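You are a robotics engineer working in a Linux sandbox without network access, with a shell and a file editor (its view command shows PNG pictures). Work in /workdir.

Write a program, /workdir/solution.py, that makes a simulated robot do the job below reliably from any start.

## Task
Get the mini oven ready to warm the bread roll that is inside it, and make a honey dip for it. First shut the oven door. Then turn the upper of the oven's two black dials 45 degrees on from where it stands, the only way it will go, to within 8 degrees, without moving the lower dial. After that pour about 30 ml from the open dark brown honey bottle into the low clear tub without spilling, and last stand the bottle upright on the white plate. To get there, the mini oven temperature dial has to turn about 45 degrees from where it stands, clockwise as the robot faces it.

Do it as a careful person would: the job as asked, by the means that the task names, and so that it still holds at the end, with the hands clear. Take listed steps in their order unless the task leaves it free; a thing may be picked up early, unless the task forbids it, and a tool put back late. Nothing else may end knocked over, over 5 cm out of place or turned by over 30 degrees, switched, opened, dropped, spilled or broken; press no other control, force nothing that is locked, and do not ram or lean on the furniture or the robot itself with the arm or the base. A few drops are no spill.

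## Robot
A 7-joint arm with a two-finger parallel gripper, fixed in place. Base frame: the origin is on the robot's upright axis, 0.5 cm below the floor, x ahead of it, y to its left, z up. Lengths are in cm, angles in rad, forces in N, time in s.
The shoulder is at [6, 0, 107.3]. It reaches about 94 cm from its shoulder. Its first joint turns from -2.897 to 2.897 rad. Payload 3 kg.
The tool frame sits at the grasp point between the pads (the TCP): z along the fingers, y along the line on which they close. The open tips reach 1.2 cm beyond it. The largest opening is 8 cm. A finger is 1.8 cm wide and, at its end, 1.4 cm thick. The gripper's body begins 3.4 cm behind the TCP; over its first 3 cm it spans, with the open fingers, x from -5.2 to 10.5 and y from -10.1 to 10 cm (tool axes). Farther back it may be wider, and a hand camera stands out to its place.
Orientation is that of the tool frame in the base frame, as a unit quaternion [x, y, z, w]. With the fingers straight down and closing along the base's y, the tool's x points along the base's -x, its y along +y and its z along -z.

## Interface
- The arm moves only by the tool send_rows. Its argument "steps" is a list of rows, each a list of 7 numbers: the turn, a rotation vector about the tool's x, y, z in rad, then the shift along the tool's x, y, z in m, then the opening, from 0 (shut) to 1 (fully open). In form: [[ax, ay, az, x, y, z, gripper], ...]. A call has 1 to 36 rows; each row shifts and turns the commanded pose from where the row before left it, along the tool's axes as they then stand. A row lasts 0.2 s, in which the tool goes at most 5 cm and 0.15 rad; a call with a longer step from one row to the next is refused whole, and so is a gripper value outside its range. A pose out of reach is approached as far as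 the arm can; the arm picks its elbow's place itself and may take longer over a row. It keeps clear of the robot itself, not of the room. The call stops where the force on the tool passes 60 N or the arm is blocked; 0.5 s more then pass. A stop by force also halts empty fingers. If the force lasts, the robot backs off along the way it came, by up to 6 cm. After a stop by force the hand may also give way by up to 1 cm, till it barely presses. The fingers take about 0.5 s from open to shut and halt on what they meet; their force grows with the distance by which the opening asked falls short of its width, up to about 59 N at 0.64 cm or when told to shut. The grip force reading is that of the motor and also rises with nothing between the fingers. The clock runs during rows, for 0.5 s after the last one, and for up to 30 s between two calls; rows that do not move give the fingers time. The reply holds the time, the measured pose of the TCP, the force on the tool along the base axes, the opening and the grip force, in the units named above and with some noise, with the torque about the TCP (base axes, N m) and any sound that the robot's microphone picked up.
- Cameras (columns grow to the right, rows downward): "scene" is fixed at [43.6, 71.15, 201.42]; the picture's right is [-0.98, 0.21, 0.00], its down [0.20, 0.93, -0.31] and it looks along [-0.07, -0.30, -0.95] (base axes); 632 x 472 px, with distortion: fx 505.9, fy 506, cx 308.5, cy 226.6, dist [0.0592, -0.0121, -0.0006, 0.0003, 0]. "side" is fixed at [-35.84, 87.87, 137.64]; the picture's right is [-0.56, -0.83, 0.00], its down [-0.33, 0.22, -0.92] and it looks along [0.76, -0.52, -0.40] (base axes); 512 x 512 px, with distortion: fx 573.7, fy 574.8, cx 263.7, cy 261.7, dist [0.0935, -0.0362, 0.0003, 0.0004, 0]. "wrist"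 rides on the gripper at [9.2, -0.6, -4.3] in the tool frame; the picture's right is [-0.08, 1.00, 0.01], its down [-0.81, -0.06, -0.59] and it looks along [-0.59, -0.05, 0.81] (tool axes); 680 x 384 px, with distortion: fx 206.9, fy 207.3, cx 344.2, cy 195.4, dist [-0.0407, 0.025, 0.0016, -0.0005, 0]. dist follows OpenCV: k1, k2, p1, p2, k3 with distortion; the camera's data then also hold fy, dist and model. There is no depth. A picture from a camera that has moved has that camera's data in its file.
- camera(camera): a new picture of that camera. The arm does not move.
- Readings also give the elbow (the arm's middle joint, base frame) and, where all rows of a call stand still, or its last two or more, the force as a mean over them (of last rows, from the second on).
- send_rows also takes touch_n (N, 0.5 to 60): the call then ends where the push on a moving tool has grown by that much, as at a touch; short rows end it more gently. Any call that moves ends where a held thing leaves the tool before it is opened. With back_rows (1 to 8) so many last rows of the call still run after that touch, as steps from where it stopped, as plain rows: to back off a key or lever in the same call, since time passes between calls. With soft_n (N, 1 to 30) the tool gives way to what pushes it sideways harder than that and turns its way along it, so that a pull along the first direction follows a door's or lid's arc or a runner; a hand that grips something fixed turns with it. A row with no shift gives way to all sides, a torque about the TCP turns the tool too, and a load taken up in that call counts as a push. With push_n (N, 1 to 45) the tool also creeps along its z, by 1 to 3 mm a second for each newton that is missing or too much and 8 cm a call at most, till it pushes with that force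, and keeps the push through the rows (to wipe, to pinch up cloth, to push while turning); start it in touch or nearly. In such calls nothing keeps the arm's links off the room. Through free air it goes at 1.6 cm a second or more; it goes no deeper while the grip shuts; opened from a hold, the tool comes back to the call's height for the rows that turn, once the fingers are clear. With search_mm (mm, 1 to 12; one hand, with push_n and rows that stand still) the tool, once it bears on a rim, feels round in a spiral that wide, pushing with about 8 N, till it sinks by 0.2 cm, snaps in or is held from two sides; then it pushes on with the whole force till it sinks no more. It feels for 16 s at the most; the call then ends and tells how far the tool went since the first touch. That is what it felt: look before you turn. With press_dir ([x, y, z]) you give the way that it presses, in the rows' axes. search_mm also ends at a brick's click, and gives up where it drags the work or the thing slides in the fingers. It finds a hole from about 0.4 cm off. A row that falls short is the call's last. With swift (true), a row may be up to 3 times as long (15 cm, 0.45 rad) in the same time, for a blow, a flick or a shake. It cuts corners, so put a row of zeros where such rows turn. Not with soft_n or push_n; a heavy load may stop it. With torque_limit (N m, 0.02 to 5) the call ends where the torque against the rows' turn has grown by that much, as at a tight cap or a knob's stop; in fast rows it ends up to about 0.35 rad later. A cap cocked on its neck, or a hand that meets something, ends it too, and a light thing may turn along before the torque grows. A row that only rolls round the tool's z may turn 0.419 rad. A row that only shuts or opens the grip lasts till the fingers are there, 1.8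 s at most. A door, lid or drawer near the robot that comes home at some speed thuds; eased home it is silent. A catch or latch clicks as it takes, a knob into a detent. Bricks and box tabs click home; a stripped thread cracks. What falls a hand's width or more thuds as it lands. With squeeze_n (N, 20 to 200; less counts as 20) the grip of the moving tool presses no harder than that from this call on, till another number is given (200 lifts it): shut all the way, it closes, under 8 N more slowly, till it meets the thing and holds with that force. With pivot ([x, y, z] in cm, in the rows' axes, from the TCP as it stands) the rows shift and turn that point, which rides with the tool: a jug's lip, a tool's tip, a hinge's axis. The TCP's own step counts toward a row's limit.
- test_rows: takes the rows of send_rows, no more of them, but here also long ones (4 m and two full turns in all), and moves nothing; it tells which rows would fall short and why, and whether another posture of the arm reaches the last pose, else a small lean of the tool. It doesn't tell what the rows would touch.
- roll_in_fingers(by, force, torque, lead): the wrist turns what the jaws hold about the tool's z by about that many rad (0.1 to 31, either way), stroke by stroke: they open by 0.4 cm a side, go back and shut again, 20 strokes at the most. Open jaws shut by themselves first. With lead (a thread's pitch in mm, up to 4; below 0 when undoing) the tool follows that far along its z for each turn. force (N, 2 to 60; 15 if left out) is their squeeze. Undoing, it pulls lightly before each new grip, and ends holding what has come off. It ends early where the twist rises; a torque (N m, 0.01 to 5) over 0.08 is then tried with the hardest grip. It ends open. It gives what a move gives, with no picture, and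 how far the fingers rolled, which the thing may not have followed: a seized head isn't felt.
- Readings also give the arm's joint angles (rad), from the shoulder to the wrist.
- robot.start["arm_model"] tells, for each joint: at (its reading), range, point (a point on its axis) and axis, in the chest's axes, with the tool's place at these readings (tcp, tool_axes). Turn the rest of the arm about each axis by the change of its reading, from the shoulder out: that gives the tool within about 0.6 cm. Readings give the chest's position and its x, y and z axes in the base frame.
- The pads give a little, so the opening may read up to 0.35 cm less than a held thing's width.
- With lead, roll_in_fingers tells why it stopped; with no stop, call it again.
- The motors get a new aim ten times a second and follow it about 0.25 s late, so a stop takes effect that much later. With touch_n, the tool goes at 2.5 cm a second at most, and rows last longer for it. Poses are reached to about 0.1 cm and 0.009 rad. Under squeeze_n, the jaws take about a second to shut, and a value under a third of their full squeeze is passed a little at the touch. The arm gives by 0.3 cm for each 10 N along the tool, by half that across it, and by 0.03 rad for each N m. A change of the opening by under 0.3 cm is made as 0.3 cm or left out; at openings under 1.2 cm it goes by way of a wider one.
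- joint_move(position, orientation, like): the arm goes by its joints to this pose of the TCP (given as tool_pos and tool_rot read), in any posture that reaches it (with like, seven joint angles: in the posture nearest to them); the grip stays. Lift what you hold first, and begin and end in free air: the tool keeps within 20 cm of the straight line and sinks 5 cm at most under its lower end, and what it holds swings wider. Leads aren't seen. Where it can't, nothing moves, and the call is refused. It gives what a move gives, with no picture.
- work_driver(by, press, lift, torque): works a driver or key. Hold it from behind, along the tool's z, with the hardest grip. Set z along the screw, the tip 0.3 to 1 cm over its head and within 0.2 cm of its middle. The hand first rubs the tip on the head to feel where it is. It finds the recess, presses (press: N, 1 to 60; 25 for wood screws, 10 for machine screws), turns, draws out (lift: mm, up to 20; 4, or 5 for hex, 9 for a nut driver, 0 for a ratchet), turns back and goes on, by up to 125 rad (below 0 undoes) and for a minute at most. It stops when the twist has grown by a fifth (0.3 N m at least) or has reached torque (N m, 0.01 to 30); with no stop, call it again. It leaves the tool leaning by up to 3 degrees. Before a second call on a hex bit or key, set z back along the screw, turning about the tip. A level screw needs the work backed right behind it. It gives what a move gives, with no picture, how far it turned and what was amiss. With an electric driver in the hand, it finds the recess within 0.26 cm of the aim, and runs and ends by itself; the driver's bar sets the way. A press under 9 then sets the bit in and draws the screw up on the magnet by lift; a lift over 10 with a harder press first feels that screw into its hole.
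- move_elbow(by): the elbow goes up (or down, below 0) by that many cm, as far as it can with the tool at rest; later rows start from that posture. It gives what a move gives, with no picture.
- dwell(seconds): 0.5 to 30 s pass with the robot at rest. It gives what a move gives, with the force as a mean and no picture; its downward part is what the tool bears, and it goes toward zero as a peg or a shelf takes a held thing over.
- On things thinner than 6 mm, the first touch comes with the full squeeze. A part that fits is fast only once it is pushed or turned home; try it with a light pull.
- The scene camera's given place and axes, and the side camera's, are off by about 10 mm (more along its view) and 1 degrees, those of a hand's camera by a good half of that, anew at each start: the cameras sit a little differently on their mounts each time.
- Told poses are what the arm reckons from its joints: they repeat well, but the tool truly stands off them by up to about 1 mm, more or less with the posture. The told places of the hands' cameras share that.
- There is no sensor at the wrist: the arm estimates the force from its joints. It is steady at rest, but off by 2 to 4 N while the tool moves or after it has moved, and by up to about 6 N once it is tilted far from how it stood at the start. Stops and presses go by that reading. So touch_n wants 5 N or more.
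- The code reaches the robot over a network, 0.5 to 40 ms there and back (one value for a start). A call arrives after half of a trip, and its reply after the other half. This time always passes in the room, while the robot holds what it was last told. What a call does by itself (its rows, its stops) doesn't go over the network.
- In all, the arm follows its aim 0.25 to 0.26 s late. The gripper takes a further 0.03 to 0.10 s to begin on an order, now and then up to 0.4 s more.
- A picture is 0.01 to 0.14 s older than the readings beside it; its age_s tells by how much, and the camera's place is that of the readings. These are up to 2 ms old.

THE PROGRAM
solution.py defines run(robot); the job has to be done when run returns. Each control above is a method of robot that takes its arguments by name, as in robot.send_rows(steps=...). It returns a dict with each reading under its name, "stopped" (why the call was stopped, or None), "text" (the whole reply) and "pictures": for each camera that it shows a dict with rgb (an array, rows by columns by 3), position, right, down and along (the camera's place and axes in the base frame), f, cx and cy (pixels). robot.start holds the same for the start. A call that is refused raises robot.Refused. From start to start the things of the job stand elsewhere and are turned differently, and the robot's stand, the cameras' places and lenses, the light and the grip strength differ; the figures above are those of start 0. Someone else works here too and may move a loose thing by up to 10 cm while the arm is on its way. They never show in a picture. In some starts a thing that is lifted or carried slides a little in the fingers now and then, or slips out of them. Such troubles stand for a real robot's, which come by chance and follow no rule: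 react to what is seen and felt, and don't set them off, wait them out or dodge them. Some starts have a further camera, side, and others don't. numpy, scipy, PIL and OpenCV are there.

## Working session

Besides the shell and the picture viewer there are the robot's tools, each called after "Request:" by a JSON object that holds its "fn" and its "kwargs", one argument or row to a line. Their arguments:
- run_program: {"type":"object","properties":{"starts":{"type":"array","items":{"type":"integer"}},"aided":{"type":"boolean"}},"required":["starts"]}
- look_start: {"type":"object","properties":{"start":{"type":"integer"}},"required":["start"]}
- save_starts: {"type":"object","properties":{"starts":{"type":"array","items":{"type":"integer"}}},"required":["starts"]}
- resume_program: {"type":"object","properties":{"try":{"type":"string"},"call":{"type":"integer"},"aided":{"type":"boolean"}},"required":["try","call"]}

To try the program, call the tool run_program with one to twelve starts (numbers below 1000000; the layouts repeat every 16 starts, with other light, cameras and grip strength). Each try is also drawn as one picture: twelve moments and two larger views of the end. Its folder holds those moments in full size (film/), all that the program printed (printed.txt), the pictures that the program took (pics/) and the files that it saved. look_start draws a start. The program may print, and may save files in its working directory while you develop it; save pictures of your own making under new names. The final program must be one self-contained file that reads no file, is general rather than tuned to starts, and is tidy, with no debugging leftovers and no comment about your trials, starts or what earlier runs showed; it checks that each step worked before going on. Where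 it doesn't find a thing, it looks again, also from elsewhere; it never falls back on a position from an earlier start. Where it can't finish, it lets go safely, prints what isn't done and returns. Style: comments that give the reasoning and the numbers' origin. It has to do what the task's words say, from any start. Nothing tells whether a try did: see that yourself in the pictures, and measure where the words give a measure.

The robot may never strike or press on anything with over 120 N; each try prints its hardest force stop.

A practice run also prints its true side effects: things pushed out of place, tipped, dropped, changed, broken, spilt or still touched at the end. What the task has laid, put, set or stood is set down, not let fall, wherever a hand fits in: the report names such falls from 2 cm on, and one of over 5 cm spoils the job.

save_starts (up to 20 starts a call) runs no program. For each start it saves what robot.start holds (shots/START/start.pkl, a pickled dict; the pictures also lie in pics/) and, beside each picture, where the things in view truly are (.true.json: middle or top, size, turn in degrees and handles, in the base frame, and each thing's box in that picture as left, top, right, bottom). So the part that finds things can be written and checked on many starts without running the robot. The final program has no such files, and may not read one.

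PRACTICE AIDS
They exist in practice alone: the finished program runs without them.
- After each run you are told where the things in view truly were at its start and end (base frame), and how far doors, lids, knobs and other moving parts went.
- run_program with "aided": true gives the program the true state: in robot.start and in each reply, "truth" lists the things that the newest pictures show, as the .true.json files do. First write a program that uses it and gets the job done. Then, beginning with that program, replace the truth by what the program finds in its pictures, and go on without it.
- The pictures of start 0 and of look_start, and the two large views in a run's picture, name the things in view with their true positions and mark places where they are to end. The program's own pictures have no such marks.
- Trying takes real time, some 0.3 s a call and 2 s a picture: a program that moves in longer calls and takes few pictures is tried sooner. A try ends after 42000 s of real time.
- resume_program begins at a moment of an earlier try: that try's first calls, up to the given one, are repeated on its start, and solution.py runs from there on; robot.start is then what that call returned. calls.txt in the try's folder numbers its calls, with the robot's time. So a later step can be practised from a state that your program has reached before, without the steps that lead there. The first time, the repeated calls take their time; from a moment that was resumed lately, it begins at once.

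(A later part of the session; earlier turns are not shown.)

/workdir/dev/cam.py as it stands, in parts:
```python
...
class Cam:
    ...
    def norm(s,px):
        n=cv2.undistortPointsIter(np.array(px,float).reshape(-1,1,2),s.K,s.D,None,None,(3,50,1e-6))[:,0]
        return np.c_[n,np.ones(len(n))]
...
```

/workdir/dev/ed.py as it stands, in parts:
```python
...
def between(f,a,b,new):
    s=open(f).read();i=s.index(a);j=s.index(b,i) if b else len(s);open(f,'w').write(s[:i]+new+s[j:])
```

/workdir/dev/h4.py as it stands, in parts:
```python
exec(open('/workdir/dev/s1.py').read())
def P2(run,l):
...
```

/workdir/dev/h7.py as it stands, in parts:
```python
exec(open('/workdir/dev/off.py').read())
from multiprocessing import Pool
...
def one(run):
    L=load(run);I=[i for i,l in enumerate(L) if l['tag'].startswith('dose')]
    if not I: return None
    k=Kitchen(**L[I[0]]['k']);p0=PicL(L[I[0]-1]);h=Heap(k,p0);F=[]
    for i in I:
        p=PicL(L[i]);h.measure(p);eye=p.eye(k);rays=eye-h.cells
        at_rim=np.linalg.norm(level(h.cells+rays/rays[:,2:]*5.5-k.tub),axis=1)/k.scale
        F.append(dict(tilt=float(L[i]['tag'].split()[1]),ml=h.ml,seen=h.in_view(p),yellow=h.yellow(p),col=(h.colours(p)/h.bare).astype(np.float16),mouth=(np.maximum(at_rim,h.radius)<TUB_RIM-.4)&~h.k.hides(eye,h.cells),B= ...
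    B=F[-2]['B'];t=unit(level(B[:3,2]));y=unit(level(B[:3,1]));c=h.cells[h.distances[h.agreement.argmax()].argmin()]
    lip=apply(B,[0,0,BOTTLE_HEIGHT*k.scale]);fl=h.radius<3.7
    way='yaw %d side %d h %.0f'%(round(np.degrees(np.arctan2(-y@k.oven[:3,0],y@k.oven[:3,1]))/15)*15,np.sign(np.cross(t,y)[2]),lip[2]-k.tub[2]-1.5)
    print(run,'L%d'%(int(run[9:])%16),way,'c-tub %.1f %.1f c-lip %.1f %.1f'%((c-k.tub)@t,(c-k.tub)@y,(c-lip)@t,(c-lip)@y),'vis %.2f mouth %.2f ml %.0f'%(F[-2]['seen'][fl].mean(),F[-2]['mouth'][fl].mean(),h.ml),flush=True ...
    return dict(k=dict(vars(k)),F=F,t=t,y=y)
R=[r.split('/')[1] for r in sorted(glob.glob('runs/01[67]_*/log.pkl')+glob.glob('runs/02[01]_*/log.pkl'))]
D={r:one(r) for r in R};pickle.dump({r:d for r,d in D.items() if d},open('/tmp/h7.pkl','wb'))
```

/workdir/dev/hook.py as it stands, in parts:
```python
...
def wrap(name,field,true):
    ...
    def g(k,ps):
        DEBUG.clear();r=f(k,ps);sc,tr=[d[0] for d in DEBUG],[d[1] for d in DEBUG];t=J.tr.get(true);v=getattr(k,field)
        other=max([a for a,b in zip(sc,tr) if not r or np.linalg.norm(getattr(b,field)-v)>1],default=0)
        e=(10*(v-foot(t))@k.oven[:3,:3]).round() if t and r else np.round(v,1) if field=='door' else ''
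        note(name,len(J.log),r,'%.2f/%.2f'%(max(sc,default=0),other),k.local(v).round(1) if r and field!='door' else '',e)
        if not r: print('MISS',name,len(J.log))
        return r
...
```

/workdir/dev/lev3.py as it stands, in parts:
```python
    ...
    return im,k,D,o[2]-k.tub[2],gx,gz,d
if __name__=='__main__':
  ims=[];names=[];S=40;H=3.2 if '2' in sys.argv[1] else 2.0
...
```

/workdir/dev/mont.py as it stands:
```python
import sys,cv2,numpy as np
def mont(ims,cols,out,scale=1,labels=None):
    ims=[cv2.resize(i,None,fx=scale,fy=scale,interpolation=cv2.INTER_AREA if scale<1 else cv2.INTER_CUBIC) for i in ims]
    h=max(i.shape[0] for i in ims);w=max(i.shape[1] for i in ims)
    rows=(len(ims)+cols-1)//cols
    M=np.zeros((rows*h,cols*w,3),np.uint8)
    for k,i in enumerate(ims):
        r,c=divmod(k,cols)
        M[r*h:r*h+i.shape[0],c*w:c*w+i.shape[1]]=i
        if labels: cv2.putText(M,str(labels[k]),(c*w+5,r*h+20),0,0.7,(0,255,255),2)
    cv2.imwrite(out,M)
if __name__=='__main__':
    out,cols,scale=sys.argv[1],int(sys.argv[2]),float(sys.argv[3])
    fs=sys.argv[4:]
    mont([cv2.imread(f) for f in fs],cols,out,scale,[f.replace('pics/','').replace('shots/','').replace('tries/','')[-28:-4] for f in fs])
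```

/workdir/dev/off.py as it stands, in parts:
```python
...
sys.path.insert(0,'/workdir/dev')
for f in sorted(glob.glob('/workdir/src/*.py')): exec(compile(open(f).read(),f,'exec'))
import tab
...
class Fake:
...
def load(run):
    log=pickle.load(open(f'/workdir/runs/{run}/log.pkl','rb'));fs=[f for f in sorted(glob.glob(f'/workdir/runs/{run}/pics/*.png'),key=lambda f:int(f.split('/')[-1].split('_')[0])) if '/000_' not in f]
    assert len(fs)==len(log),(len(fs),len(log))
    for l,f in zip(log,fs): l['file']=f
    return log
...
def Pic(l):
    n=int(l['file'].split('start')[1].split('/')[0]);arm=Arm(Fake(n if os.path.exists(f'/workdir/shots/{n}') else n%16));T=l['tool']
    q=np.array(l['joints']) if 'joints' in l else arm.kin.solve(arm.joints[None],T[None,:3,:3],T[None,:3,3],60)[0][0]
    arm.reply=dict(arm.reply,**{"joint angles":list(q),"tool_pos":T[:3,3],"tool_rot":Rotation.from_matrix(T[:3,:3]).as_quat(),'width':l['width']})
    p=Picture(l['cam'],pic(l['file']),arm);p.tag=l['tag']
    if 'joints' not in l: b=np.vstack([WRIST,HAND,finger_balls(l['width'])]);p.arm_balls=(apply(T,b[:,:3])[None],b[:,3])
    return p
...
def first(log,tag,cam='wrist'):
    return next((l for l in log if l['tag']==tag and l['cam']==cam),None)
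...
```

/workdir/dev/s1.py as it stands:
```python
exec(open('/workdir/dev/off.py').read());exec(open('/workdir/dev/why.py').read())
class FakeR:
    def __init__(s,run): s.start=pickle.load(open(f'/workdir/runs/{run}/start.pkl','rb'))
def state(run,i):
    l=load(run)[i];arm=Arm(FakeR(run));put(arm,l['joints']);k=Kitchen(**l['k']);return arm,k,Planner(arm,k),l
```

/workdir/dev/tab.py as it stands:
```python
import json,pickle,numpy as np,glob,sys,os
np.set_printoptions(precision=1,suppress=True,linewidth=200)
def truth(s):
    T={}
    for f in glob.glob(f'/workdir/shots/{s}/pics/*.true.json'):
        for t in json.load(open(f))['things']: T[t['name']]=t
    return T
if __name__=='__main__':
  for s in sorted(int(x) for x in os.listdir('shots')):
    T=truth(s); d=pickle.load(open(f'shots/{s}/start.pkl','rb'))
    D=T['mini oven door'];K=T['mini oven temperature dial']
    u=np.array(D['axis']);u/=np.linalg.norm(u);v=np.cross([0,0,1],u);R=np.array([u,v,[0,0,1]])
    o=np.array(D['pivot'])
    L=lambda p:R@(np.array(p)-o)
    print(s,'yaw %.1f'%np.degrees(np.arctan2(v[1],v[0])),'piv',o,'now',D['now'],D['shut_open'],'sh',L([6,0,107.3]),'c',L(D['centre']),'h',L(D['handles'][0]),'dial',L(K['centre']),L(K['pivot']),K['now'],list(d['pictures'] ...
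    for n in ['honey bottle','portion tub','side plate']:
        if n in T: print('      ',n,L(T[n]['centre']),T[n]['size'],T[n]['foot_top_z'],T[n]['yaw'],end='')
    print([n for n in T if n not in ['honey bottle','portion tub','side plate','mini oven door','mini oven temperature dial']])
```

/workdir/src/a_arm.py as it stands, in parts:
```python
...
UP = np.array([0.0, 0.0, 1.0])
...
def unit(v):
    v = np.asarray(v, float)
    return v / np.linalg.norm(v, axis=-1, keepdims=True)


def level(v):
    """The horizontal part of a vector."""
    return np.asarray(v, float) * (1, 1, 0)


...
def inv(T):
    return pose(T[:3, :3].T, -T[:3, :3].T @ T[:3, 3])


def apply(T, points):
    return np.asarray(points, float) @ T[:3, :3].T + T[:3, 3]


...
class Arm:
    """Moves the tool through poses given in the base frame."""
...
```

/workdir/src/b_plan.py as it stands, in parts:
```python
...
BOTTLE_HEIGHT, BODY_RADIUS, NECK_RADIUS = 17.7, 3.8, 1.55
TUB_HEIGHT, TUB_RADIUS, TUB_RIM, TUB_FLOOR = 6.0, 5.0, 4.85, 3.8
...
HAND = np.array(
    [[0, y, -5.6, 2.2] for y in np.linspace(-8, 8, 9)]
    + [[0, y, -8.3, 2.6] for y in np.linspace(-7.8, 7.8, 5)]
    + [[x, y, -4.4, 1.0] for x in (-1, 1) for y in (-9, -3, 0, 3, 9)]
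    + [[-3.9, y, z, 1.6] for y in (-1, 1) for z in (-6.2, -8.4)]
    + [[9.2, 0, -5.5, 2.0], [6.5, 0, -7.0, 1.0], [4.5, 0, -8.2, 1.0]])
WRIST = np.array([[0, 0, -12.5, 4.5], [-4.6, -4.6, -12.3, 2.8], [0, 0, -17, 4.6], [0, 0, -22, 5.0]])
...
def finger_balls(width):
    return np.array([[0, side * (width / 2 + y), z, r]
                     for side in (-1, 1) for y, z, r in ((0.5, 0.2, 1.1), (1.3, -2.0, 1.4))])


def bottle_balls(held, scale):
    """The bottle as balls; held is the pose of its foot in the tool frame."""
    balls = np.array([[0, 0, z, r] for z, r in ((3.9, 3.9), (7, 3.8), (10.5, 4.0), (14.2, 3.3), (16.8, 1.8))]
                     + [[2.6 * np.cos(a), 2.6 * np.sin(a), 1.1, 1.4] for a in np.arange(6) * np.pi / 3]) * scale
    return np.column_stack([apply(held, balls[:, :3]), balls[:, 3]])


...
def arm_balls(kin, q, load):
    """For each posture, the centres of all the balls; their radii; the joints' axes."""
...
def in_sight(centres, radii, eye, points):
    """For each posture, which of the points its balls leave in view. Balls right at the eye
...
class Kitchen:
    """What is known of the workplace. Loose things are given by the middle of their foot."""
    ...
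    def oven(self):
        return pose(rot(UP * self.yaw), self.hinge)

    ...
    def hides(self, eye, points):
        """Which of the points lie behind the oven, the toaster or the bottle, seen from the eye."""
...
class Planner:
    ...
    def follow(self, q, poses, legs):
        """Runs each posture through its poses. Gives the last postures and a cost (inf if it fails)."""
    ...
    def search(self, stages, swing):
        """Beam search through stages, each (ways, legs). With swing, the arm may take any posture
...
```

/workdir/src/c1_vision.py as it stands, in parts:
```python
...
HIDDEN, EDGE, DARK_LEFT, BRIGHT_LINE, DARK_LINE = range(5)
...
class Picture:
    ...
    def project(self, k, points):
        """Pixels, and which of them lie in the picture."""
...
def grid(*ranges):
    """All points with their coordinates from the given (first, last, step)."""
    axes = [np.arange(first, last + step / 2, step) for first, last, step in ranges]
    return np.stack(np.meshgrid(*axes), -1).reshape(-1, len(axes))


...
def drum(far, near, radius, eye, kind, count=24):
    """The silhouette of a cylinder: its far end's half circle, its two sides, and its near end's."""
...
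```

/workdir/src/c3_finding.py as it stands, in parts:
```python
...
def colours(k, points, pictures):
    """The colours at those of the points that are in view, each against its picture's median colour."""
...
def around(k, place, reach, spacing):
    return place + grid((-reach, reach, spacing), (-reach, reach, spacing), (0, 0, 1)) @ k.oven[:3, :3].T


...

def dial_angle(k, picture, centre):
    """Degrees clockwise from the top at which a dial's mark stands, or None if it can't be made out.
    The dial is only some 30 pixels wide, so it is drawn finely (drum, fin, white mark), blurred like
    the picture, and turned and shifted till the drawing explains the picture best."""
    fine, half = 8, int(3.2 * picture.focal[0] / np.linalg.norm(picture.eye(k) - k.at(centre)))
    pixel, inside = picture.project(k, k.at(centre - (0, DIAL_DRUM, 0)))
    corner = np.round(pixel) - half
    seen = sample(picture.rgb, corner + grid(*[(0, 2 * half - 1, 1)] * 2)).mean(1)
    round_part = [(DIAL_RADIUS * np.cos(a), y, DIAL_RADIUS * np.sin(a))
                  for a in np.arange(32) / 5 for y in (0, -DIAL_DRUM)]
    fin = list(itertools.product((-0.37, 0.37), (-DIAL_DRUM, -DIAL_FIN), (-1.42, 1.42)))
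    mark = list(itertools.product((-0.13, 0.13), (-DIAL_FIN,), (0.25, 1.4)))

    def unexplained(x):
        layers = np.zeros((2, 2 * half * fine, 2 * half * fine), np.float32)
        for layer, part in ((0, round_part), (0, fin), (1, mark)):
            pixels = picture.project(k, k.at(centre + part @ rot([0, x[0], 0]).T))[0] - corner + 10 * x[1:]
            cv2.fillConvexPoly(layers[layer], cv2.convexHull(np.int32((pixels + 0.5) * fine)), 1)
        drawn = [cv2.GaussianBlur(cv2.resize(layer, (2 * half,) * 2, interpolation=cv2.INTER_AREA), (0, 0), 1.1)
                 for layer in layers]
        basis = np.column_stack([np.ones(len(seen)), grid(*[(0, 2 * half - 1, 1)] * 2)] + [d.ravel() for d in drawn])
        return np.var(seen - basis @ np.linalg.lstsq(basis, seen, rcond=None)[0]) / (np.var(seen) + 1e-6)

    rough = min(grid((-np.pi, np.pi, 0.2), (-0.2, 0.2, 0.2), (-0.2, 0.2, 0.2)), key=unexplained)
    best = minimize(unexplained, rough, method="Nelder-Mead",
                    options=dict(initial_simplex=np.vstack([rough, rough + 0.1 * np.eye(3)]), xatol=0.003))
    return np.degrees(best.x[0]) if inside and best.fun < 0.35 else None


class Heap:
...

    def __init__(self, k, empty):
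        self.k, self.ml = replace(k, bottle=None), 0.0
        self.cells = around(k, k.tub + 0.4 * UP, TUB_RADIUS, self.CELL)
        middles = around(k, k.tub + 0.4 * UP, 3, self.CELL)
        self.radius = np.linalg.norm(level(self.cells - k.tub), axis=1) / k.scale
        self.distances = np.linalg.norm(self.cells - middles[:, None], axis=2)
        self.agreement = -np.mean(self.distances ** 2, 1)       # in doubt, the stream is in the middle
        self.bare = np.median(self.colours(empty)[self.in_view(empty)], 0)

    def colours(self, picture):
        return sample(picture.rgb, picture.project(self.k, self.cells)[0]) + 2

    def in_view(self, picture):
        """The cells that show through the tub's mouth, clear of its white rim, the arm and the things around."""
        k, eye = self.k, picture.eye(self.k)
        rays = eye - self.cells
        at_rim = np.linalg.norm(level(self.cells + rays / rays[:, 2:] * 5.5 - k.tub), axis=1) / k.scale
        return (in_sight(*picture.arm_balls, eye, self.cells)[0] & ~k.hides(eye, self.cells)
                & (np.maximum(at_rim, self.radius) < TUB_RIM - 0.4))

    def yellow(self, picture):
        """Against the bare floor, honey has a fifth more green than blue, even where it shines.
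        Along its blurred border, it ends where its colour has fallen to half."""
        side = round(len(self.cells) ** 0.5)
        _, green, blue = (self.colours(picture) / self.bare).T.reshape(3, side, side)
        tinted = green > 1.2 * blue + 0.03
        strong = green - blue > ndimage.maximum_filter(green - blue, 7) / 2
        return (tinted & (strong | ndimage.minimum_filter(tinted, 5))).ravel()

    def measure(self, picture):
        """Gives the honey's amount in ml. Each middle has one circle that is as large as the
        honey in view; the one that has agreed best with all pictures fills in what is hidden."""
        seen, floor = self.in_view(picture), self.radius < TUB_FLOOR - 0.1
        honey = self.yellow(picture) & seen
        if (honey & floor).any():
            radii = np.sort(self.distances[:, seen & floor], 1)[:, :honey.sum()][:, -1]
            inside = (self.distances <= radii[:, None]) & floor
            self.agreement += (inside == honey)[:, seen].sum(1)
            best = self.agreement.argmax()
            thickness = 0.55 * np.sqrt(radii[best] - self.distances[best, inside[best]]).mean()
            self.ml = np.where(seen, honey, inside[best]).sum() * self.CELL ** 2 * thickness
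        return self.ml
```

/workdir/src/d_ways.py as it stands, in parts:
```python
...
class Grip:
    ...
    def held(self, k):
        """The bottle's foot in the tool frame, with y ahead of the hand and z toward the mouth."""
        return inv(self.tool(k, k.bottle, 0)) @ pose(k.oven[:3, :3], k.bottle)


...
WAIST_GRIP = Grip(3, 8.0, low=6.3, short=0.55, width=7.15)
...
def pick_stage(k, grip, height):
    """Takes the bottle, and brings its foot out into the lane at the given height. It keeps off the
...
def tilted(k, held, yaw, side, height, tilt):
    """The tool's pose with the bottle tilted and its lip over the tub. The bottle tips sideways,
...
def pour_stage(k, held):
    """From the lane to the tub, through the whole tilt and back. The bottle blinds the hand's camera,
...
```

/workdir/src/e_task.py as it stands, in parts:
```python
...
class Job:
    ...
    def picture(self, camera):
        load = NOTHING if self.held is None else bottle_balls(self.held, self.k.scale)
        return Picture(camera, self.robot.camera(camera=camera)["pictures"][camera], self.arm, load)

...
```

```bash
cd /workdir && cat > dev/h8.py <<'E'
exec(open('/workdir/dev/off.py').read())
D=pickle.load(open('/tmp/h7.pkl','rb'))
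def frame(d):
    k=Kitchen(**d['k']);c=around(k,k.tub+.4*UP,TUB_RADIUS,.2)-k.tub;return k,np.column_stack([c@d['t'],c@d['y']])
k0,X0=frame(D['021_start226']);M0=D['021_start226']['F'][-2]['seen']
from scipy.spatial import cKDTree
def replay(d,mask=None,reach=3,c0=(0,0),lam=0,extra=0):
    k,X=frame(d);mid=grid((-reach,reach,.2),(-reach,reach,.2));dist=np.linalg.norm(X-(mid+c0)[:,None],axis=2);pr=(mid**2).sum(1);ag=-pr.copy();fl=np.linalg.norm(X,axis=1)/k.scale<3.7;ml=0;out=[]
    for f in d['F']:
        seen=f['seen']&(mask if mask is not None else True);r,g,b=f['col'].astype(float).T
        if extra: seen=seen|(f['mouth']&f['yellow']&(g>extra*b+.1))
        honey=f['yellow']&seen
        if (honey&fl).any():
            radii=np.sort(dist[:,seen&fl],1)[:,:honey.sum()][:,-1];inside=(dist<=radii[:,None])&fl
            ag+=(inside==honey)[:,seen].sum(1)-lam*pr;i=ag.argmax()
            ml=np.where(seen,honey,inside[i]).sum()*.04*.55*np.sqrt(radii[i]-dist[i,inside[i]]).mean()
        out.append(ml)
    return np.array(out)
if __name__=='__main__':
  for r,d in D.items():
    T=np.array([f['tilt'] for f in d['F']]);back=np.r_[False,np.diff(T)<-5]
    a=replay(d);b=replay(d,None,2,(-.7,-.8),20,1.6);z=(a==0)
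    print(r[:4]+r[9:],'false %.1f'%b[z].max(initial=0),' '.join('%.0f/%.0f'%(x,y) for x,y in zip(a[back&~z],b[back&~z])) or '%.0f/%.0f'%(a[-1],b[-1]))
E
python3 dev/h8.py
```

```text
016_100 false 0.0 36/35
016_101 false 0.0 38/40
016_102 false 0.0 31/32
016_104 false 0.0 32/33
016_107 false 0.0 27/29
016_108 false 0.0 29/30
016_110 false 0.0 35/36
016_111 false 0.0 35/34
016_97 false 0.0 31/32
016_98 false 0.0 33/32
016_99 false 0.0 23/26
017_103 false 0.0 38/37
017_112 false 0.0 39/40
017_121 false 0.0 36/37
017_122 false 0.0 34/34
017_123 false 0.0 34/34
017_124 false 0.0 40/41
017_125 false 0.0 37/39
017_14 false 0.0 36/36
017_3 false 0.0 35/35
017_8 false 0.0 31/34
017_99 false 0.0 34/34
020_0 false 0.0 14/14
020_1 false 0.0 17/17 37/37
020_212 false 0.0 5/5 26/27
020_213 false 0.0 21/23
020_216 false 0.0 6/6 30/32
020_217 false 0.0 14/13 21/21
020_218 false 0.0 16/18
020_220 false 0.0 7/6 12/11 16/15 30/29
020_222 false 0.0 4/4 19/20 34/34
020_223 false 0.0 17/16
021_220 false 0.0 2/2 8/8 33/34
021_224 false 0.0 2/2 21/22 35/35
021_225 false 0.0 4/4 24/24 36/36
021_226 false 0.0 2/1 13/14 16/25 20/33 22/33 21/33 21/33
021_230 false 0.0 3/3 14/15 31/33
021_231 false 0.0 3/3 21/21 35/36
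021_235 false 0.0 2/2 7/7 30/30
021_237 false 0.0 1/1 4/4 17/17 39/40
021_99 false 0.0 3/3 8/9 30/32
```

```bash
cd /workdir; cat > dev/p7.py <<'E'
# feasible pour ways and best visibility over sampled scene-camera places; argv[1]=extra carry height
exec(open('/workdir/dev/s1.py').read())
E=np.load('/tmp/eyes.npy');E=np.vstack([E,E[E[:,1]<-.15]+(.1,-.05),E[E[:,1]<-.15]+(-.1,0)])
_ch=carry_height;X=float(sys.argv[1])
def carry_height(k): return _ch(k)+X
if len(sys.argv)>2: exec(open(sys.argv[2]).read())
R=['021_start224','021_start225','021_start226','021_start227','020_start212','020_start213','021_start230','021_start231','020_start216','020_start217','020_start218','021_start235','021_start220','021_start237','020_start222','020_start223'];A=[]
for n,run in enumerate(R):
    L=load(run);i=[n for n,l in enumerate(L) if l['held'] is not None and l['width']>5][0]
    arm,k,P,l=state(run,i-5);held=WAIST_GRIP.held(k);st=pick_stage(k,WAIST_GRIP,carry_height(k));pl=P.search([st],True)[::2]
    q0,_=P.follow(np.array([p[1] for p in pl]),np.array([p[2].poses for p in pl]),st[1])
    ways,legs=pour_stage(k,held);W=[l.watched for l in legs if l.watched is not None][0]
    for l in legs: l.watched=None
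    q,c=P.follow(np.repeat(q0,len(ways),0),np.array([w.poses for w in ways]*len(q0)),legs);c=c.reshape(len(q0),-1).min(0);ok=[w for w,x in zip(ways,c) if x<1e9]
    b=np.vstack([WRIST,HAND,legs[0].load]);B=np.array([apply(tilted(k,held,*w.detail,90),b[:,:3]) for w in ok]);V=[]
    for e in E:
        eye=k.tub+k.oven[:3,:3]@np.r_[e,1]*114;m=(np.linalg.norm(level(W+k.oven[:3,:3]@np.r_[e,1]*5.5-k.tub),axis=1)<4.45)&~replace(k,bottle=None).hides(eye,W)
        s=in_sight(B,b[:,3],eye,W);V.append((s&m)[s.mean(1).argmax()].mean())
    A+=V;print(n,len(ok),'cost %.1f'%c.min(),sorted({w.detail[0] for w in ok if w.detail[1]<0}),sorted({w.detail[0] for w in ok if w.detail[1]>0}),np.percentile(V,[0,5,25,50]),flush=True)
print(np.percentile(A,[0,1,2,5,10,25,50]))
E
(python3 dev/p7.py 0 > /tmp/p0.txt 2>&1 & python3 dev/p7.py 5 > /tmp/p5.txt 2>&1; wait); cat /tmp/p0.txt /tmp/p5.txt
```

```text
0 27 cost 2.0 [-90, -75, -60, -45, -30] [-30, -15] [0.53 0.59 0.74 0.82]
1 23 cost 1.6 [-90, -75, -60, -45, -30] [-45, -30, -15] [0.56 0.65 0.77 0.84]
2 12 cost 1.6 [-90, -75, -60, -45] [] [0.18 0.3  0.43 0.74]
3 23 cost 1.5 [-90, -75, -60, -45] [-45, -30] [0.45 0.59 0.74 0.81]
4 20 cost 1.6 [-90, -75, -60, -45] [-45, -30] [0.44 0.58 0.73 0.81]
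5 25 cost 1.2 [-90, -75, -60, -45, -30] [-30, -15] [0.43 0.53 0.73 0.81]
6 23 cost 1.1 [-90, -75, -60, -45, -30] [-30, -15] [0.49 0.52 0.73 0.82]
7 16 cost 2.0 [-90, -75, -60] [-30, -15] [0.33 0.43 0.61 0.78]
8 15 cost 1.3 [-90, -75, -60, -45, -30] [] [0.26 0.34 0.56 0.79]
9 19 cost 1.5 [-90, -75, -60, -45] [-30] [0.36 0.46 0.68 0.79]
10 22 cost 1.4 [-90, -75, -60, -45, -30] [-15] [0.35 0.46 0.66 0.81]
11 26 cost 1.1 [-90, -75, -60, -45, -30] [-30, -15] [0.49 0.52 0.73 0.82]
12 18 cost 1.6 [-90, -75, -60, -45, -30] [-15] [0.38 0.48 0.68 0.81]
13 20 cost 1.9 [-90, -75, -60, -45, -30] [-30, -15] [0.51 0.58 0.74 0.82]
14 21 cost 1.3 [-90, -75, -60, -45, -30] [-30, -15] [0.45 0.53 0.73 0.82]
15 18 cost 1.3 [-90, -75, -60, -45] [-30, -15, 0, 15] [0.36 0.44 0.66 0.79]
[0.18 0.33 0.37 0.46 0.54 0.69 0.81]
0 27 cost 1.7 [-90, -75, -60, -45, -30] [-30, -15] [0.53 0.59 0.74 0.82]
1 21 cost 1.5 [-90, -75, -60, -45, -30] [-30, -15] [0.48 0.57 0.74 0.82]
2 12 cost 1.4 [-90, -75, -60, -45] [] [0.18 0.3  0.43 0.74]
3 23 cost 1.3 [-90, -75, -60, -45] [-45, -30] [0.45 0.59 0.74 0.81]
4 20 cost 1.4 [-90, -75, -60, -45] [-45, -30] [0.44 0.58 0.73 0.81]
5 25 cost 1.1 [-90, -75, -60, -45, -30] [-30, -15] [0.43 0.53 0.73 0.81]
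6 23 cost 1.0 [-90, -75, -60, -45, -30] [-30, -15] [0.49 0.52 0.73 0.82]
7 16 cost 1.8 [-90, -75, -60] [-30, -15] [0.33 0.43 0.61 0.78]
8 15 cost 1.1 [-90, -75, -60, -45, -30] [] [0.26 0.34 0.56 0.79]
9 19 cost 1.4 [-90, -75, -60, -45] [-30] [0.36 0.46 0.68 0.79]
10 22 cost 1.2 [-90, -75, -60, -45, -30] [-15] [0.35 0.46 0.66 0.81]
11 30 cost 1.0 [-90, -75, -60, -45, -30] [-45, -30, -15] [0.52 0.61 0.76 0.82]
12 18 cost 1.4 [-90, -75, -60, -45, -30] [-15] [0.38 0.48 0.68 0.81]
13 20 cost 1.6 [-90, -75, -60, -45, -30] [-30, -15] [0.51 0.58 0.74 0.82]
14 21 cost 1.1 [-90, -75, -60, -45, -30] [-30, -15] [0.45 0.53 0.73 0.82]
15 18 cost 1.2 [-90, -75, -60, -45] [-30, -15, 0, 15] [0.36 0.44 0.66 0.79]
[0.18 0.33 0.37 0.46 0.54 0.69 0.81]
```

```bash
cd /workdir; cat > /tmp/d.py <<'E'
import pickle,numpy as np,glob
np.set_printoptions(precision=2,suppress=True,linewidth=200)
for r in sorted(glob.glob('runs/01[67]_*/log.pkl')+glob.glob('runs/02*/log.pkl')):
    L=pickle.load(open(r,'rb'));J=[l.split() for l in open(r[:-7]+'dev.txt') if l.startswith('  jaws') and float(l.split()[1])>6]
    H=[]
    for l in L:
        if l['held'] is not None and l['width']>5: H.append(l)
        elif H: break
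    if not H: continue
    l=H[0];t=l['truth']['honey bottle'];d=(np.linalg.inv(l['tool']@l['held'])@np.r_[t['centre'],1])[2]-8.85*l['k']['scale'];W=np.array([h['width'] for h in H])-float(J[1][1])
    print(r.split('/')[1][:4]+r.split('/')[1][9:],'F',J[1][4],'slide %.1f dw %.2f (%.2f..%.2f)'%(d,W[0],W.min(),W.max()))
E
python3 /tmp/d.py | paste - -
```

```text
016_100 F 41.4 slide 0.1 dw 0.00 (0.00..0.00)	016_101 F 23.7 slide -0.6 dw 0.03 (0.01..0.03)
016_102 F 36.0 slide 0.1 dw 0.00 (0.00..0.00)	016_104 F 27.5 slide -0.1 dw -0.02 (-0.07..-0.02)
016_107 F 65.0 slide -0.1 dw 0.00 (0.00..0.00)	016_108 F 38.0 slide 0.1 dw 0.00 (0.00..0.00)
016_110 F 22.7 slide 0.2 dw 0.00 (0.00..0.00)	016_111 F 51.7 slide 0.1 dw 0.00 (0.00..0.00)
016_97 F 25.2 slide -0.0 dw 0.02 (0.02..0.02)	016_98 F 27.1 slide 0.1 dw 0.00 (0.00..0.00)
016_99 F 58.4 slide -0.1 dw 0.00 (-0.03..0.00)	017_103 F 24.4 slide -0.3 dw 0.04 (0.00..0.04)
017_112 F 29.0 slide 0.0 dw 0.02 (0.02..0.02)	017_121 F 28.5 slide 0.0 dw -0.02 (-0.05..-0.02)
017_122 F 30.9 slide 0.1 dw 0.01 (0.01..0.01)	017_123 F 61.9 slide 0.1 dw 0.00 (0.00..0.00)
017_124 F 23.2 slide -0.3 dw 0.03 (0.03..0.06)	017_125 F 33.0 slide -0.0 dw -0.10 (-0.16..-0.09)
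017_14 F 27.6 slide 0.0 dw 0.00 (0.00..0.00)	017_3 F 54.2 slide 0.2 dw 0.00 (0.00..0.00)
017_8 F 60.1 slide -2.0 dw 0.15 (0.13..0.15)	017_99 F 58.4 slide -0.0 dw 0.00 (0.00..0.00)
020_0 F 57.5 slide 0.1 dw 0.00 (0.00..0.02)	020_1 F 35.3 slide 0.1 dw 0.00 (0.00..0.00)
020_212 F 63.8 slide 0.2 dw 0.00 (0.00..0.00)	020_213 F 39.9 slide 0.0 dw -0.11 (-0.12..-0.11)
020_216 F 38.4 slide 0.2 dw 0.02 (0.02..0.02)	020_217 F 39.0 slide 0.0 dw -0.04 (-0.15..-0.04)
020_218 F 39.7 slide 0.1 dw 0.00 (0.00..0.00)	020_220 F 28.8 slide -2.1 dw 0.11 (0.03..0.11)
020_222 F 31.1 slide 0.0 dw 0.00 (0.00..0.00)	020_223 F 20.8 slide -0.0 dw 0.00 (-0.06..0.00)
021_220 F 29.3 slide 0.1 dw -0.07 (-0.07..-0.07)	021_224 F 20.0 slide 0.1 dw 0.00 (-0.02..0.00)
021_225 F 25.3 slide 0.2 dw 0.00 (0.00..0.00)	021_226 F 21.2 slide 0.0 dw 0.00 (0.00..0.00)
021_227 F 56.8 slide -6.4 dw -0.25 (-0.25..-0.25)	021_230 F 33.0 slide 0.0 dw 0.00 (0.00..0.00)
021_231 F 56.8 slide 0.1 dw 0.00 (0.00..0.00)	021_235 F 61.8 slide 0.0 dw -0.04 (-0.08..0.00)
021_237 F 41.4 slide -0.1 dw 0.14 (0.14..0.18)	021_99 F 54.7 slide 0.3 dw 0.00 (0.00..0.00)
```

```bash
cd /workdir; python3 dev/dose3.py -4: 021_start224 021_start225 021_start230 021_start231 021_start235 021_start237 021_start220 021_start99; cat > /tmp/e.py <<'E'
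exec(open('/workdir/dev/off.py').read())
ims=[];names=[]
for n in (224,225,230,231,235,237,220,99):
    l=first(load('021_start%d'%n),'top0');k=Kitchen(**l['k']);p=Pic(l);c=around(k,k.tub+.4*UP,5.5,11/191).reshape(192,192,3)[::-1]
    ims.append(cv2.remap(cv2.imread(l['file']),p.project(k,c)[0].astype(np.float32),None,cv2.INTER_CUBIC));names.append(str(n))
mont(ims,8,'viz/b.png',1,names);cv2.imwrite('viz/a.png',np.vstack([cv2.imread('viz/a.png'),cv2.imread('viz/b.png')]))
E
python3 /tmp/e.py
```

```text
(no output)
```

View /workdir/viz/a.png

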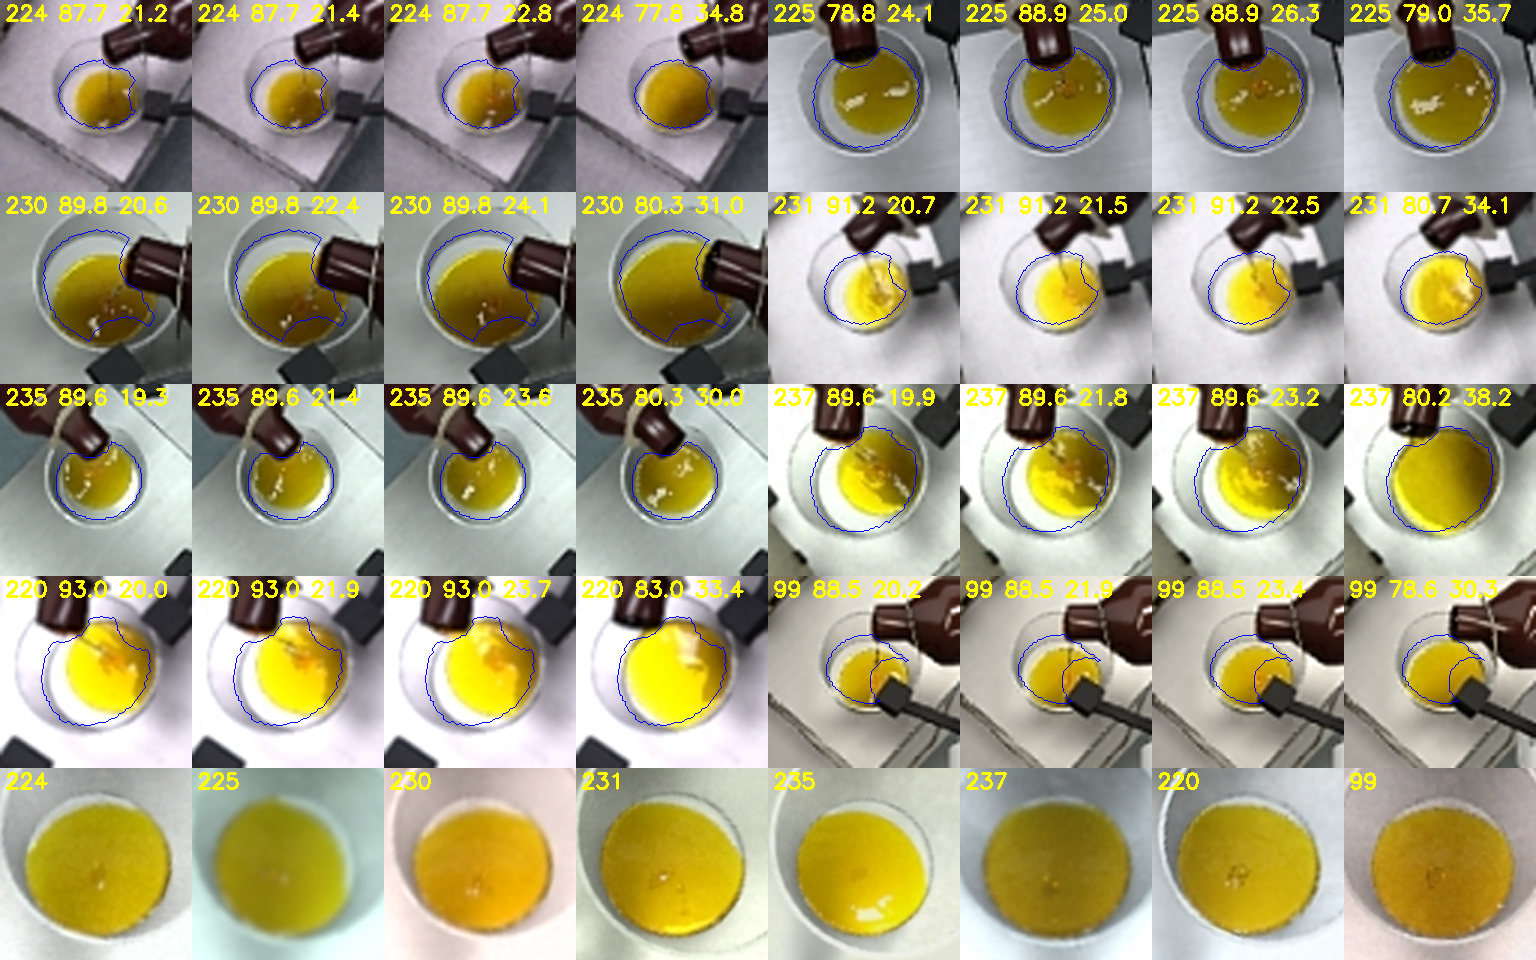

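```bash
cd /workdir && cat dev/ed.py; cat > /tmp/ed1.py <<'E'
def rep(f,a,b):
    f='/workdir/src/'+f;s=open(f).read();assert s.count(a)==1,(f,a,s.count(a));open(f,'w').write(s.replace(a,b))
F='c3_finding.py'
rep(F,'''    def __init__(self, k, empty):
        self.k, self.ml = replace(k, bottle=None), 0.0
        self.cells = around(k, k.tub + 0.4 * UP, TUB_RADIUS, self.CELL)
        middles = around(k, k.tub + 0.4 * UP, 3, self.CELL)
        self.radius = np.linalg.norm(level(self.cells - k.tub), axis=1) / k.scale
        self.distances = np.linalg.norm(self.cells - middles[:, None], axis=2)
        self.agreement = -np.mean(self.distances ** 2, 1)       # in doubt, the stream is in the middle
        self.bare = np.median(self.colours(empty)[self.in_view(empty)], 0)
''','''    def __init__(self, k, empty, mouth):
        self.k, self.ml = replace(k, bottle=None), 0.0
        self.cells = around(k, k.tub + 0.4 * UP, TUB_RADIUS, self.CELL)
        middles = around(k, mouth, 2, self.CELL)
        self.radius = np.linalg.norm(level(self.cells - k.tub), axis=1) / k.scale
        self.distances = np.linalg.norm(level(self.cells - middles[:, None]), axis=2)
        # The stream falls straight from the bottle's mouth: a middle 1 cm aside has to explain 20 cells more.
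        self.agreement, self.doubt = 0, 20 * ((middles - mouth) ** 2).sum(1)
        self.bare = np.median(self.colours(empty)[self.inside_rim(empty) & self.past_arm(empty)], 0)
''')
rep(F,'''    def in_view(self, picture):
        """The cells that show through the tub's mouth, clear of its white rim, the arm and the things around."""
''','''    def inside_rim(self, picture):
        """The cells that show through the tub's opening, clear of its white rim and the things around."""
''')
rep(F,'''        return (in_sight(*picture.arm_balls, eye, self.cells)[0] & ~k.hides(eye, self.cells)
                & (np.maximum(at_rim, self.radius) < TUB_RIM - 0.4))

    def yellow(self, picture):
        """Against the bare floor, honey has a fifth more green than blue, even where it shines.
        Along its blurred border, it ends where its colour has fallen to half."""
''','''        return ~k.hides(eye, self.cells) & (np.maximum(at_rim, self.radius) < TUB_RIM - 0.4)

    def past_arm(self, picture):
        return in_sight(*picture.arm_balls, picture.eye(self.k), self.cells)[0]

    def yellow(self, picture, ratio=1.2):
        """Against the bare floor, honey has a fifth more green than blue, even where it shines.
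        Along its blurred border, it ends where its colour has fallen to half."""
''')
rep(F,'tinted = green > 1.2 * blue + 0.03','tinted = green > ratio * blue + 0.15 * (ratio - 1)')
rep(F,'''        seen, floor = self.in_view(picture), self.radius < TUB_FLOOR - 0.1
        honey = self.yellow(picture) & seen
''','''        # The balls hide more than the arm itself does, and what is deep yellow is plainly not the arm.
        seen = self.inside_rim(picture) & (self.past_arm(picture) | self.yellow(picture, 1.6))
        honey, floor = self.yellow(picture) & seen, self.radius < TUB_FLOOR - 0.1
''')
rep(F,'self.agreement += (inside == honey)[:, seen].sum(1)','self.agreement += (inside == honey)[:, seen].sum(1) - self.doubt')
rep(F,'''def dial_angle(''','''def bottle_slide(k, picture, foot):
    """How far the tilted bottle has slid along its axis, from where the pose of its foot should be."""
    def outline(slide):
        far, near, collar, lip = apply(foot, np.outer(np.multiply((0, 11.9, 15.3, BOTTLE_HEIGHT), k.scale) - slide, UP))
        return np.vstack([drum(far, near, 3.7 * k.scale, picture.eye(k), EDGE)[:24],
                          drum(collar, lip, NECK_RADIUS * k.scale, picture.eye(k), EDGE)[24:]])

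    return max(np.arange(0, 8, 0.25), key=lambda slide: support(k, lambda *_: outline(slide), [picture]))


def dial_angle(''')
E
python3 /tmp/ed1.py; cat > dev/sl.py <<'E'
exec(open('/workdir/dev/off.py').read())
for r in sorted(glob.glob('runs/01[67]_*/log.pkl')+glob.glob('runs/02*/log.pkl')):
    run=r.split('/')[1];L=load(run);H=[i for i,l in enumerate(L) if l['held'] is not None and l['width']>5 and l['cam']=='scene']
    for i in H:
        if i-1 in H: continue
        l=L[i];k=replace(Kitchen(**l['k']),bottle=None);B=l['tool']@l['held'];d=8.85*k.scale-(inv(B)@np.r_[l['truth']['honey bottle']['centre'],1])[2];t=time.time()
        S=[];_s=support
        def support(*a): S.append(_s(*a));return S[-1]
        m=bottle_slide(k,Pic(l),B);support=_s;S=np.array(S);x=np.arange(len(S))*.25
        print(run[:4]+run[9:],'%.1f %.1f'%(d,m),'%.2f/%.2f'%(S.max(),S[np.abs(x-m)>1].max()) if len(S) else '','BAD' if abs(d-m)>.7 else '')
E
python3 dev/sl.py | paste - - - -
```

```text
def sub(f,a,b):
    s=open(f).read();assert s.count(a)==1,(f,a,s.count(a));open(f,'w').write(s.replace(a,b))
def between(f,a,b,new):
    s=open(f).read();i=s.index(a);j=s.index(b,i) if b else len(s);open(f,'w').write(s[:i]+new+s[j:])
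016_100 -0.1 0.0 0.98/0.68 	016_101 0.6 0.0 0.45/0.41 	016_102 -0.1 0.2 0.75/0.55 	016_104 0.1 0.0 0.77/0.52 
016_107 0.1 0.0 0.82/0.63 	016_108 -0.1 3.5 0.42/0.34 BAD	016_110 -0.2 0.0 0.73/0.58 	016_111 -0.1 0.0 0.76/0.63 
016_97 0.0 0.0 0.86/0.67 	016_98 -0.1 0.0 0.81/0.76 	016_99 0.1 0.0 0.90/0.68 	017_103 0.3 4.2 0.65/0.59 BAD
017_112 -0.0 0.2 0.81/0.64 	017_121 -0.0 0.2 0.83/0.53 	017_122 -0.1 0.0 0.78/0.63 	017_123 -0.1 0.0 0.81/0.56 
017_124 0.3 0.2 0.85/0.72 	017_125 0.0 2.0 0.68/0.66 BAD	017_14 -0.0 1.8 0.41/0.40 BAD	017_3 -0.2 1.5 0.48/0.48 BAD
017_8 2.0 5.0 0.53/0.38 BAD	017_99 0.0 0.0 0.87/0.61 	020_0 -0.1 0.0 0.81/0.61 	020_0 -0.1 0.2 0.81/0.64 
020_0 -0.2 0.0 0.81/0.61 	020_1 -0.1 0.0 0.90/0.63 	020_1 -0.1 0.0 0.85/0.62 	020_1 -0.1 0.0 0.80/0.55 
020_212 -0.2 0.0 0.73/0.71 	020_212 -0.2 0.0 0.73/0.70 	020_212 -0.1 0.0 0.73/0.67 	020_213 -0.0 0.0 0.51/0.41 
020_213 -0.1 0.0 0.68/0.56 	020_213 -0.0 0.0 0.62/0.61 	020_216 -0.2 0.2 0.77/0.51 	020_216 -0.2 0.2 0.79/0.54 
020_216 -0.2 0.2 0.81/0.54 	020_217 -0.0 0.0 0.81/0.62 	020_217 0.3 0.2 0.78/0.48 	020_217 -0.1 0.0 0.75/0.61 
020_218 -0.1 0.0 0.89/0.77 	020_218 -0.0 0.0 0.88/0.71 	020_218 -0.1 0.0 0.88/0.73 	020_220 2.1 4.8 0.42/0.34 BAD
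020_220 0.3 5.8 0.36/0.35 BAD	020_220 1.0 3.0 0.30/0.30 BAD	020_222 -0.0 0.2 0.76/0.57 	020_222 -0.1 0.2 0.74/0.62 
020_222 -0.1 0.0 0.71/0.54 	020_223 0.0 0.0 1.00/0.70 	020_223 2.5 0.2 0.63/0.46 BAD	020_223 0.9 0.2 0.86/0.60 
020_223 0.3 3.2 0.70/0.68 BAD	021_220 -0.1 0.2 0.62/0.51 	021_224 -0.1 0.0 0.86/0.74 	021_225 -0.2 0.0 0.82/0.66 
021_226 -0.0 6.5 0.77/0.73 BAD	021_227 6.4 6.8 0.74/0.60 	021_230 -0.0 0.0 0.70/0.57 	021_231 -0.1 0.2 0.76/0.65 
021_235 -0.0 0.0 0.90/0.65 	021_237 0.1 0.0 0.81/0.63 	021_99 -0.3 0.0 0.77/0.55 	
```

```bash
cd /workdir; cat > /tmp/f.py <<'E'
exec(open('/workdir/dev/off.py').read())
for r in sorted(glob.glob('runs/01[2-9]_*/log.pkl')+glob.glob('runs/02*/log.pkl')):
    try: L=load(r.split('/')[1])
    except Exception: continue
    H=[l['file'][5:] for l in L if l.get('held') is not None and l['width']>5 and l['cam']=='wrist']
    if H: print(H[:3],len(H))
E
python3 /tmp/f.py; ls runs/006*/pics | grep wrist.png | tr '\n' ' '; ls runs/021_start227/film; python3 - <<'E'
exec(open('/workdir/dev/off.py').read())
ims=[];names=[]
for run in '016_start108 017_start103 017_start125 017_start14 017_start3 017_start8 020_start220 021_start226 021_start227 016_start101 020_start213 021_start224'.split():
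    L=load(run);l=[l for l in L if l['held'] is not None and l['width']>5 and l['cam']=='scene'][0];k=Kitchen(**l['k']);p=Pic(l);B=l['tool']@l['held'];n=unit(np.cross(B[:3,2],p.eye(k)-B[:3,3]))
    X=B[:3,3]+np.arange(-10,22,.1)[None,:,None]*B[:3,2]+np.arange(-7,7,.1)[:,None,None]*n
    im=cv2.remap(cv2.imread(l['file']),p.project(k,X)[0].astype(np.float32),None,cv2.INTER_CUBIC);cv2.rectangle(im,(100,32),(int(100+177*k.scale),108),(0,255,0));ims.append(im);names.append(run[9:])
mont(ims,4,'viz/a.png',1,names)
E
```

```text
000_wrist.png 005_wrist.png 009_wrist.png 015_wrist.png 030_wrist.png 043_wrist.png 055_wrist.png 068_wrist.png 081_wrist.png 086_wrist.png 00_0s.png
01_7s.png
02_24s.png
03_39s.png
04_50s.png
05_64s.png
06_75s.png
07_87s.png
08_99s.png
09_109s.png
10_128s.png
11_135s.png
```

View /workdir/viz/a.png

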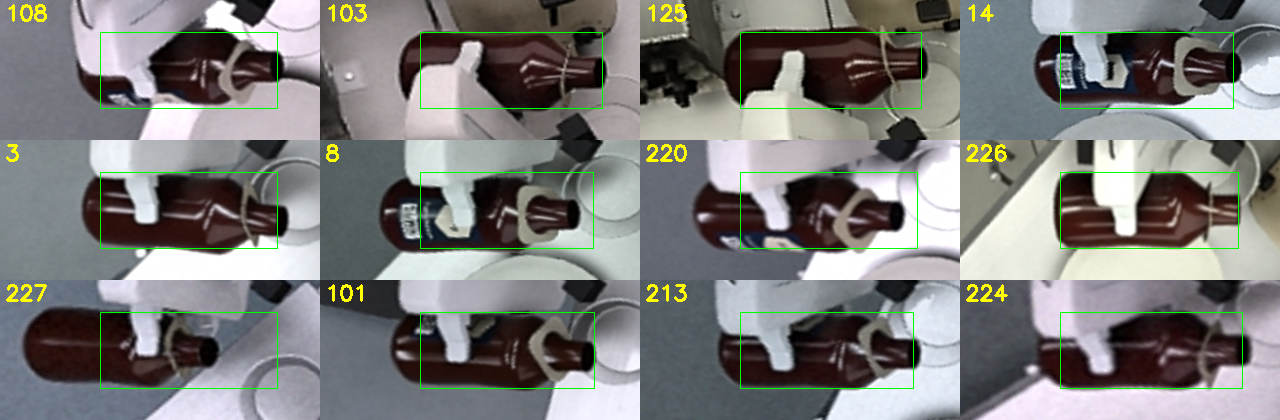

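```bash
cd /workdir && python3 - <<'E'
exec(open('dev/ed.py').read())
between('src/c3_finding.py','def bottle_slide(','def dial_angle(','''def neck_is_there(k, picture, foot):
    """Whether the held bottle's dark neck shows where the pose of its foot puts it.
    If not, the bottle has slid in the fingers by over 2 cm, and the stream might miss the tub."""
    neck = colours(k, apply(foot, grid((-0.5, 0.5, 0.5), (-0.5, 0.5, 0.5), (16, 17.5, 0.25)) * k.scale), [picture])
    return len(neck) < 10 or np.percentile(neck[:, 1], 25) < 0.5


''')
E
cat > dev/sl.py <<'E'
exec(open('/workdir/dev/off.py').read())
def PicL(l):
    p=Pic(l);arm=Arm(Fake(0));p.arm_balls=arm_balls(arm.kin,l['joints'],np.vstack([finger_balls(l['width']),bottle_balls(l['held'],l['k']['scale'])]))[:2];return p
for r in sorted(glob.glob('runs/01[67]_*/log.pkl')+glob.glob('runs/02*/log.pkl')):
    run=r.split('/')[1];L=load(run);H=[i for i,l in enumerate(L) if l['held'] is not None and l['width']>5 and l['cam']=='scene']
    for i in H:
        if i-1 in H: continue
        l=L[i];k=replace(Kitchen(**l['k']),bottle=None);B=l['tool']@l['held'];d=8.85*k.scale-(inv(B)@np.r_[l['truth']['honey bottle']['centre'],1])[2];p=PicL(l)
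        if i!=H[0] and d<.5: continue
        N=[colours(k, apply(B, grid((-0.5, 0.5, 0.5), (-0.5, 0.5, 0.5), (16+s, 17.5+s, 0.25)) * k.scale), [p]) for s in (0,3,5.7)]
        print(run[:4]+run[9:],'%.1f'%d,len(N[0]),*['%.2f'%np.percentile(n[:,1],25) for n in N],'' if neck_is_there(k,p,B) else 'SLID')
E
python3 dev/sl.py | paste - - - -
```

```text
016_100 -0.1 63 0.15 1.48 1.55 	016_101 0.6 63 0.07 1.54 1.55 	016_102 -0.1 63 0.11 1.57 1.71 	016_104 0.1 63 0.08 1.63 1.30 
016_107 0.1 63 0.09 0.93 1.03 	016_108 -0.1 63 0.10 0.54 1.31 	016_110 -0.2 63 0.19 1.08 1.16 	016_111 -0.1 63 0.25 1.56 1.55 
016_97 0.0 63 0.14 2.03 2.12 	016_98 -0.1 63 0.08 1.59 1.83 	016_99 0.1 63 0.14 1.60 1.53 	017_103 0.3 63 0.09 1.81 1.93 
017_112 -0.0 63 0.11 1.93 1.76 	017_121 -0.0 63 0.07 2.11 2.21 	017_122 -0.1 63 0.11 2.18 2.15 	017_123 -0.1 63 0.11 1.67 1.93 
017_124 0.3 63 0.07 0.89 1.14 	017_125 0.0 63 0.12 1.29 1.33 	017_14 -0.0 63 0.07 1.69 1.84 	017_3 -0.2 63 0.15 1.44 1.27 
017_8 2.0 63 1.26 2.06 1.41 SLID	017_99 0.0 63 0.25 1.60 1.53 	020_0 -0.1 63 0.07 1.97 1.93 	020_1 -0.1 63 0.08 1.46 1.21 
020_212 -0.2 63 0.19 0.67 0.21 	020_213 -0.0 63 0.16 2.22 2.04 	020_216 -0.2 63 0.26 1.51 1.29 	020_217 -0.0 63 0.09 2.20 2.00 
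020_218 -0.1 63 0.22 1.44 1.72 	020_220 2.1 63 1.20 2.34 2.03 SLID	020_220 1.0 63 0.08 1.67 1.52 	020_222 -0.0 63 0.08 1.73 1.72 
020_223 0.0 63 0.07 1.77 1.56 	020_223 2.5 63 1.13 1.80 1.83 SLID	020_223 0.9 63 0.14 1.75 1.81 	021_220 -0.1 63 0.12 2.28 2.00 
021_224 -0.1 63 0.20 1.97 1.71 	021_225 -0.2 63 0.12 1.30 1.43 	021_226 -0.0 63 0.54 0.96 1.05 SLID	021_227 6.4 63 1.15 1.31 1.42 SLID
021_230 -0.0 63 0.26 1.64 1.11 	021_231 -0.1 63 0.17 1.98 1.82 	021_235 -0.0 63 0.12 1.32 1.27 	021_237 0.1 63 0.09 1.73 1.48 
021_99 -0.3 63 0.35 1.59 1.54 			
```

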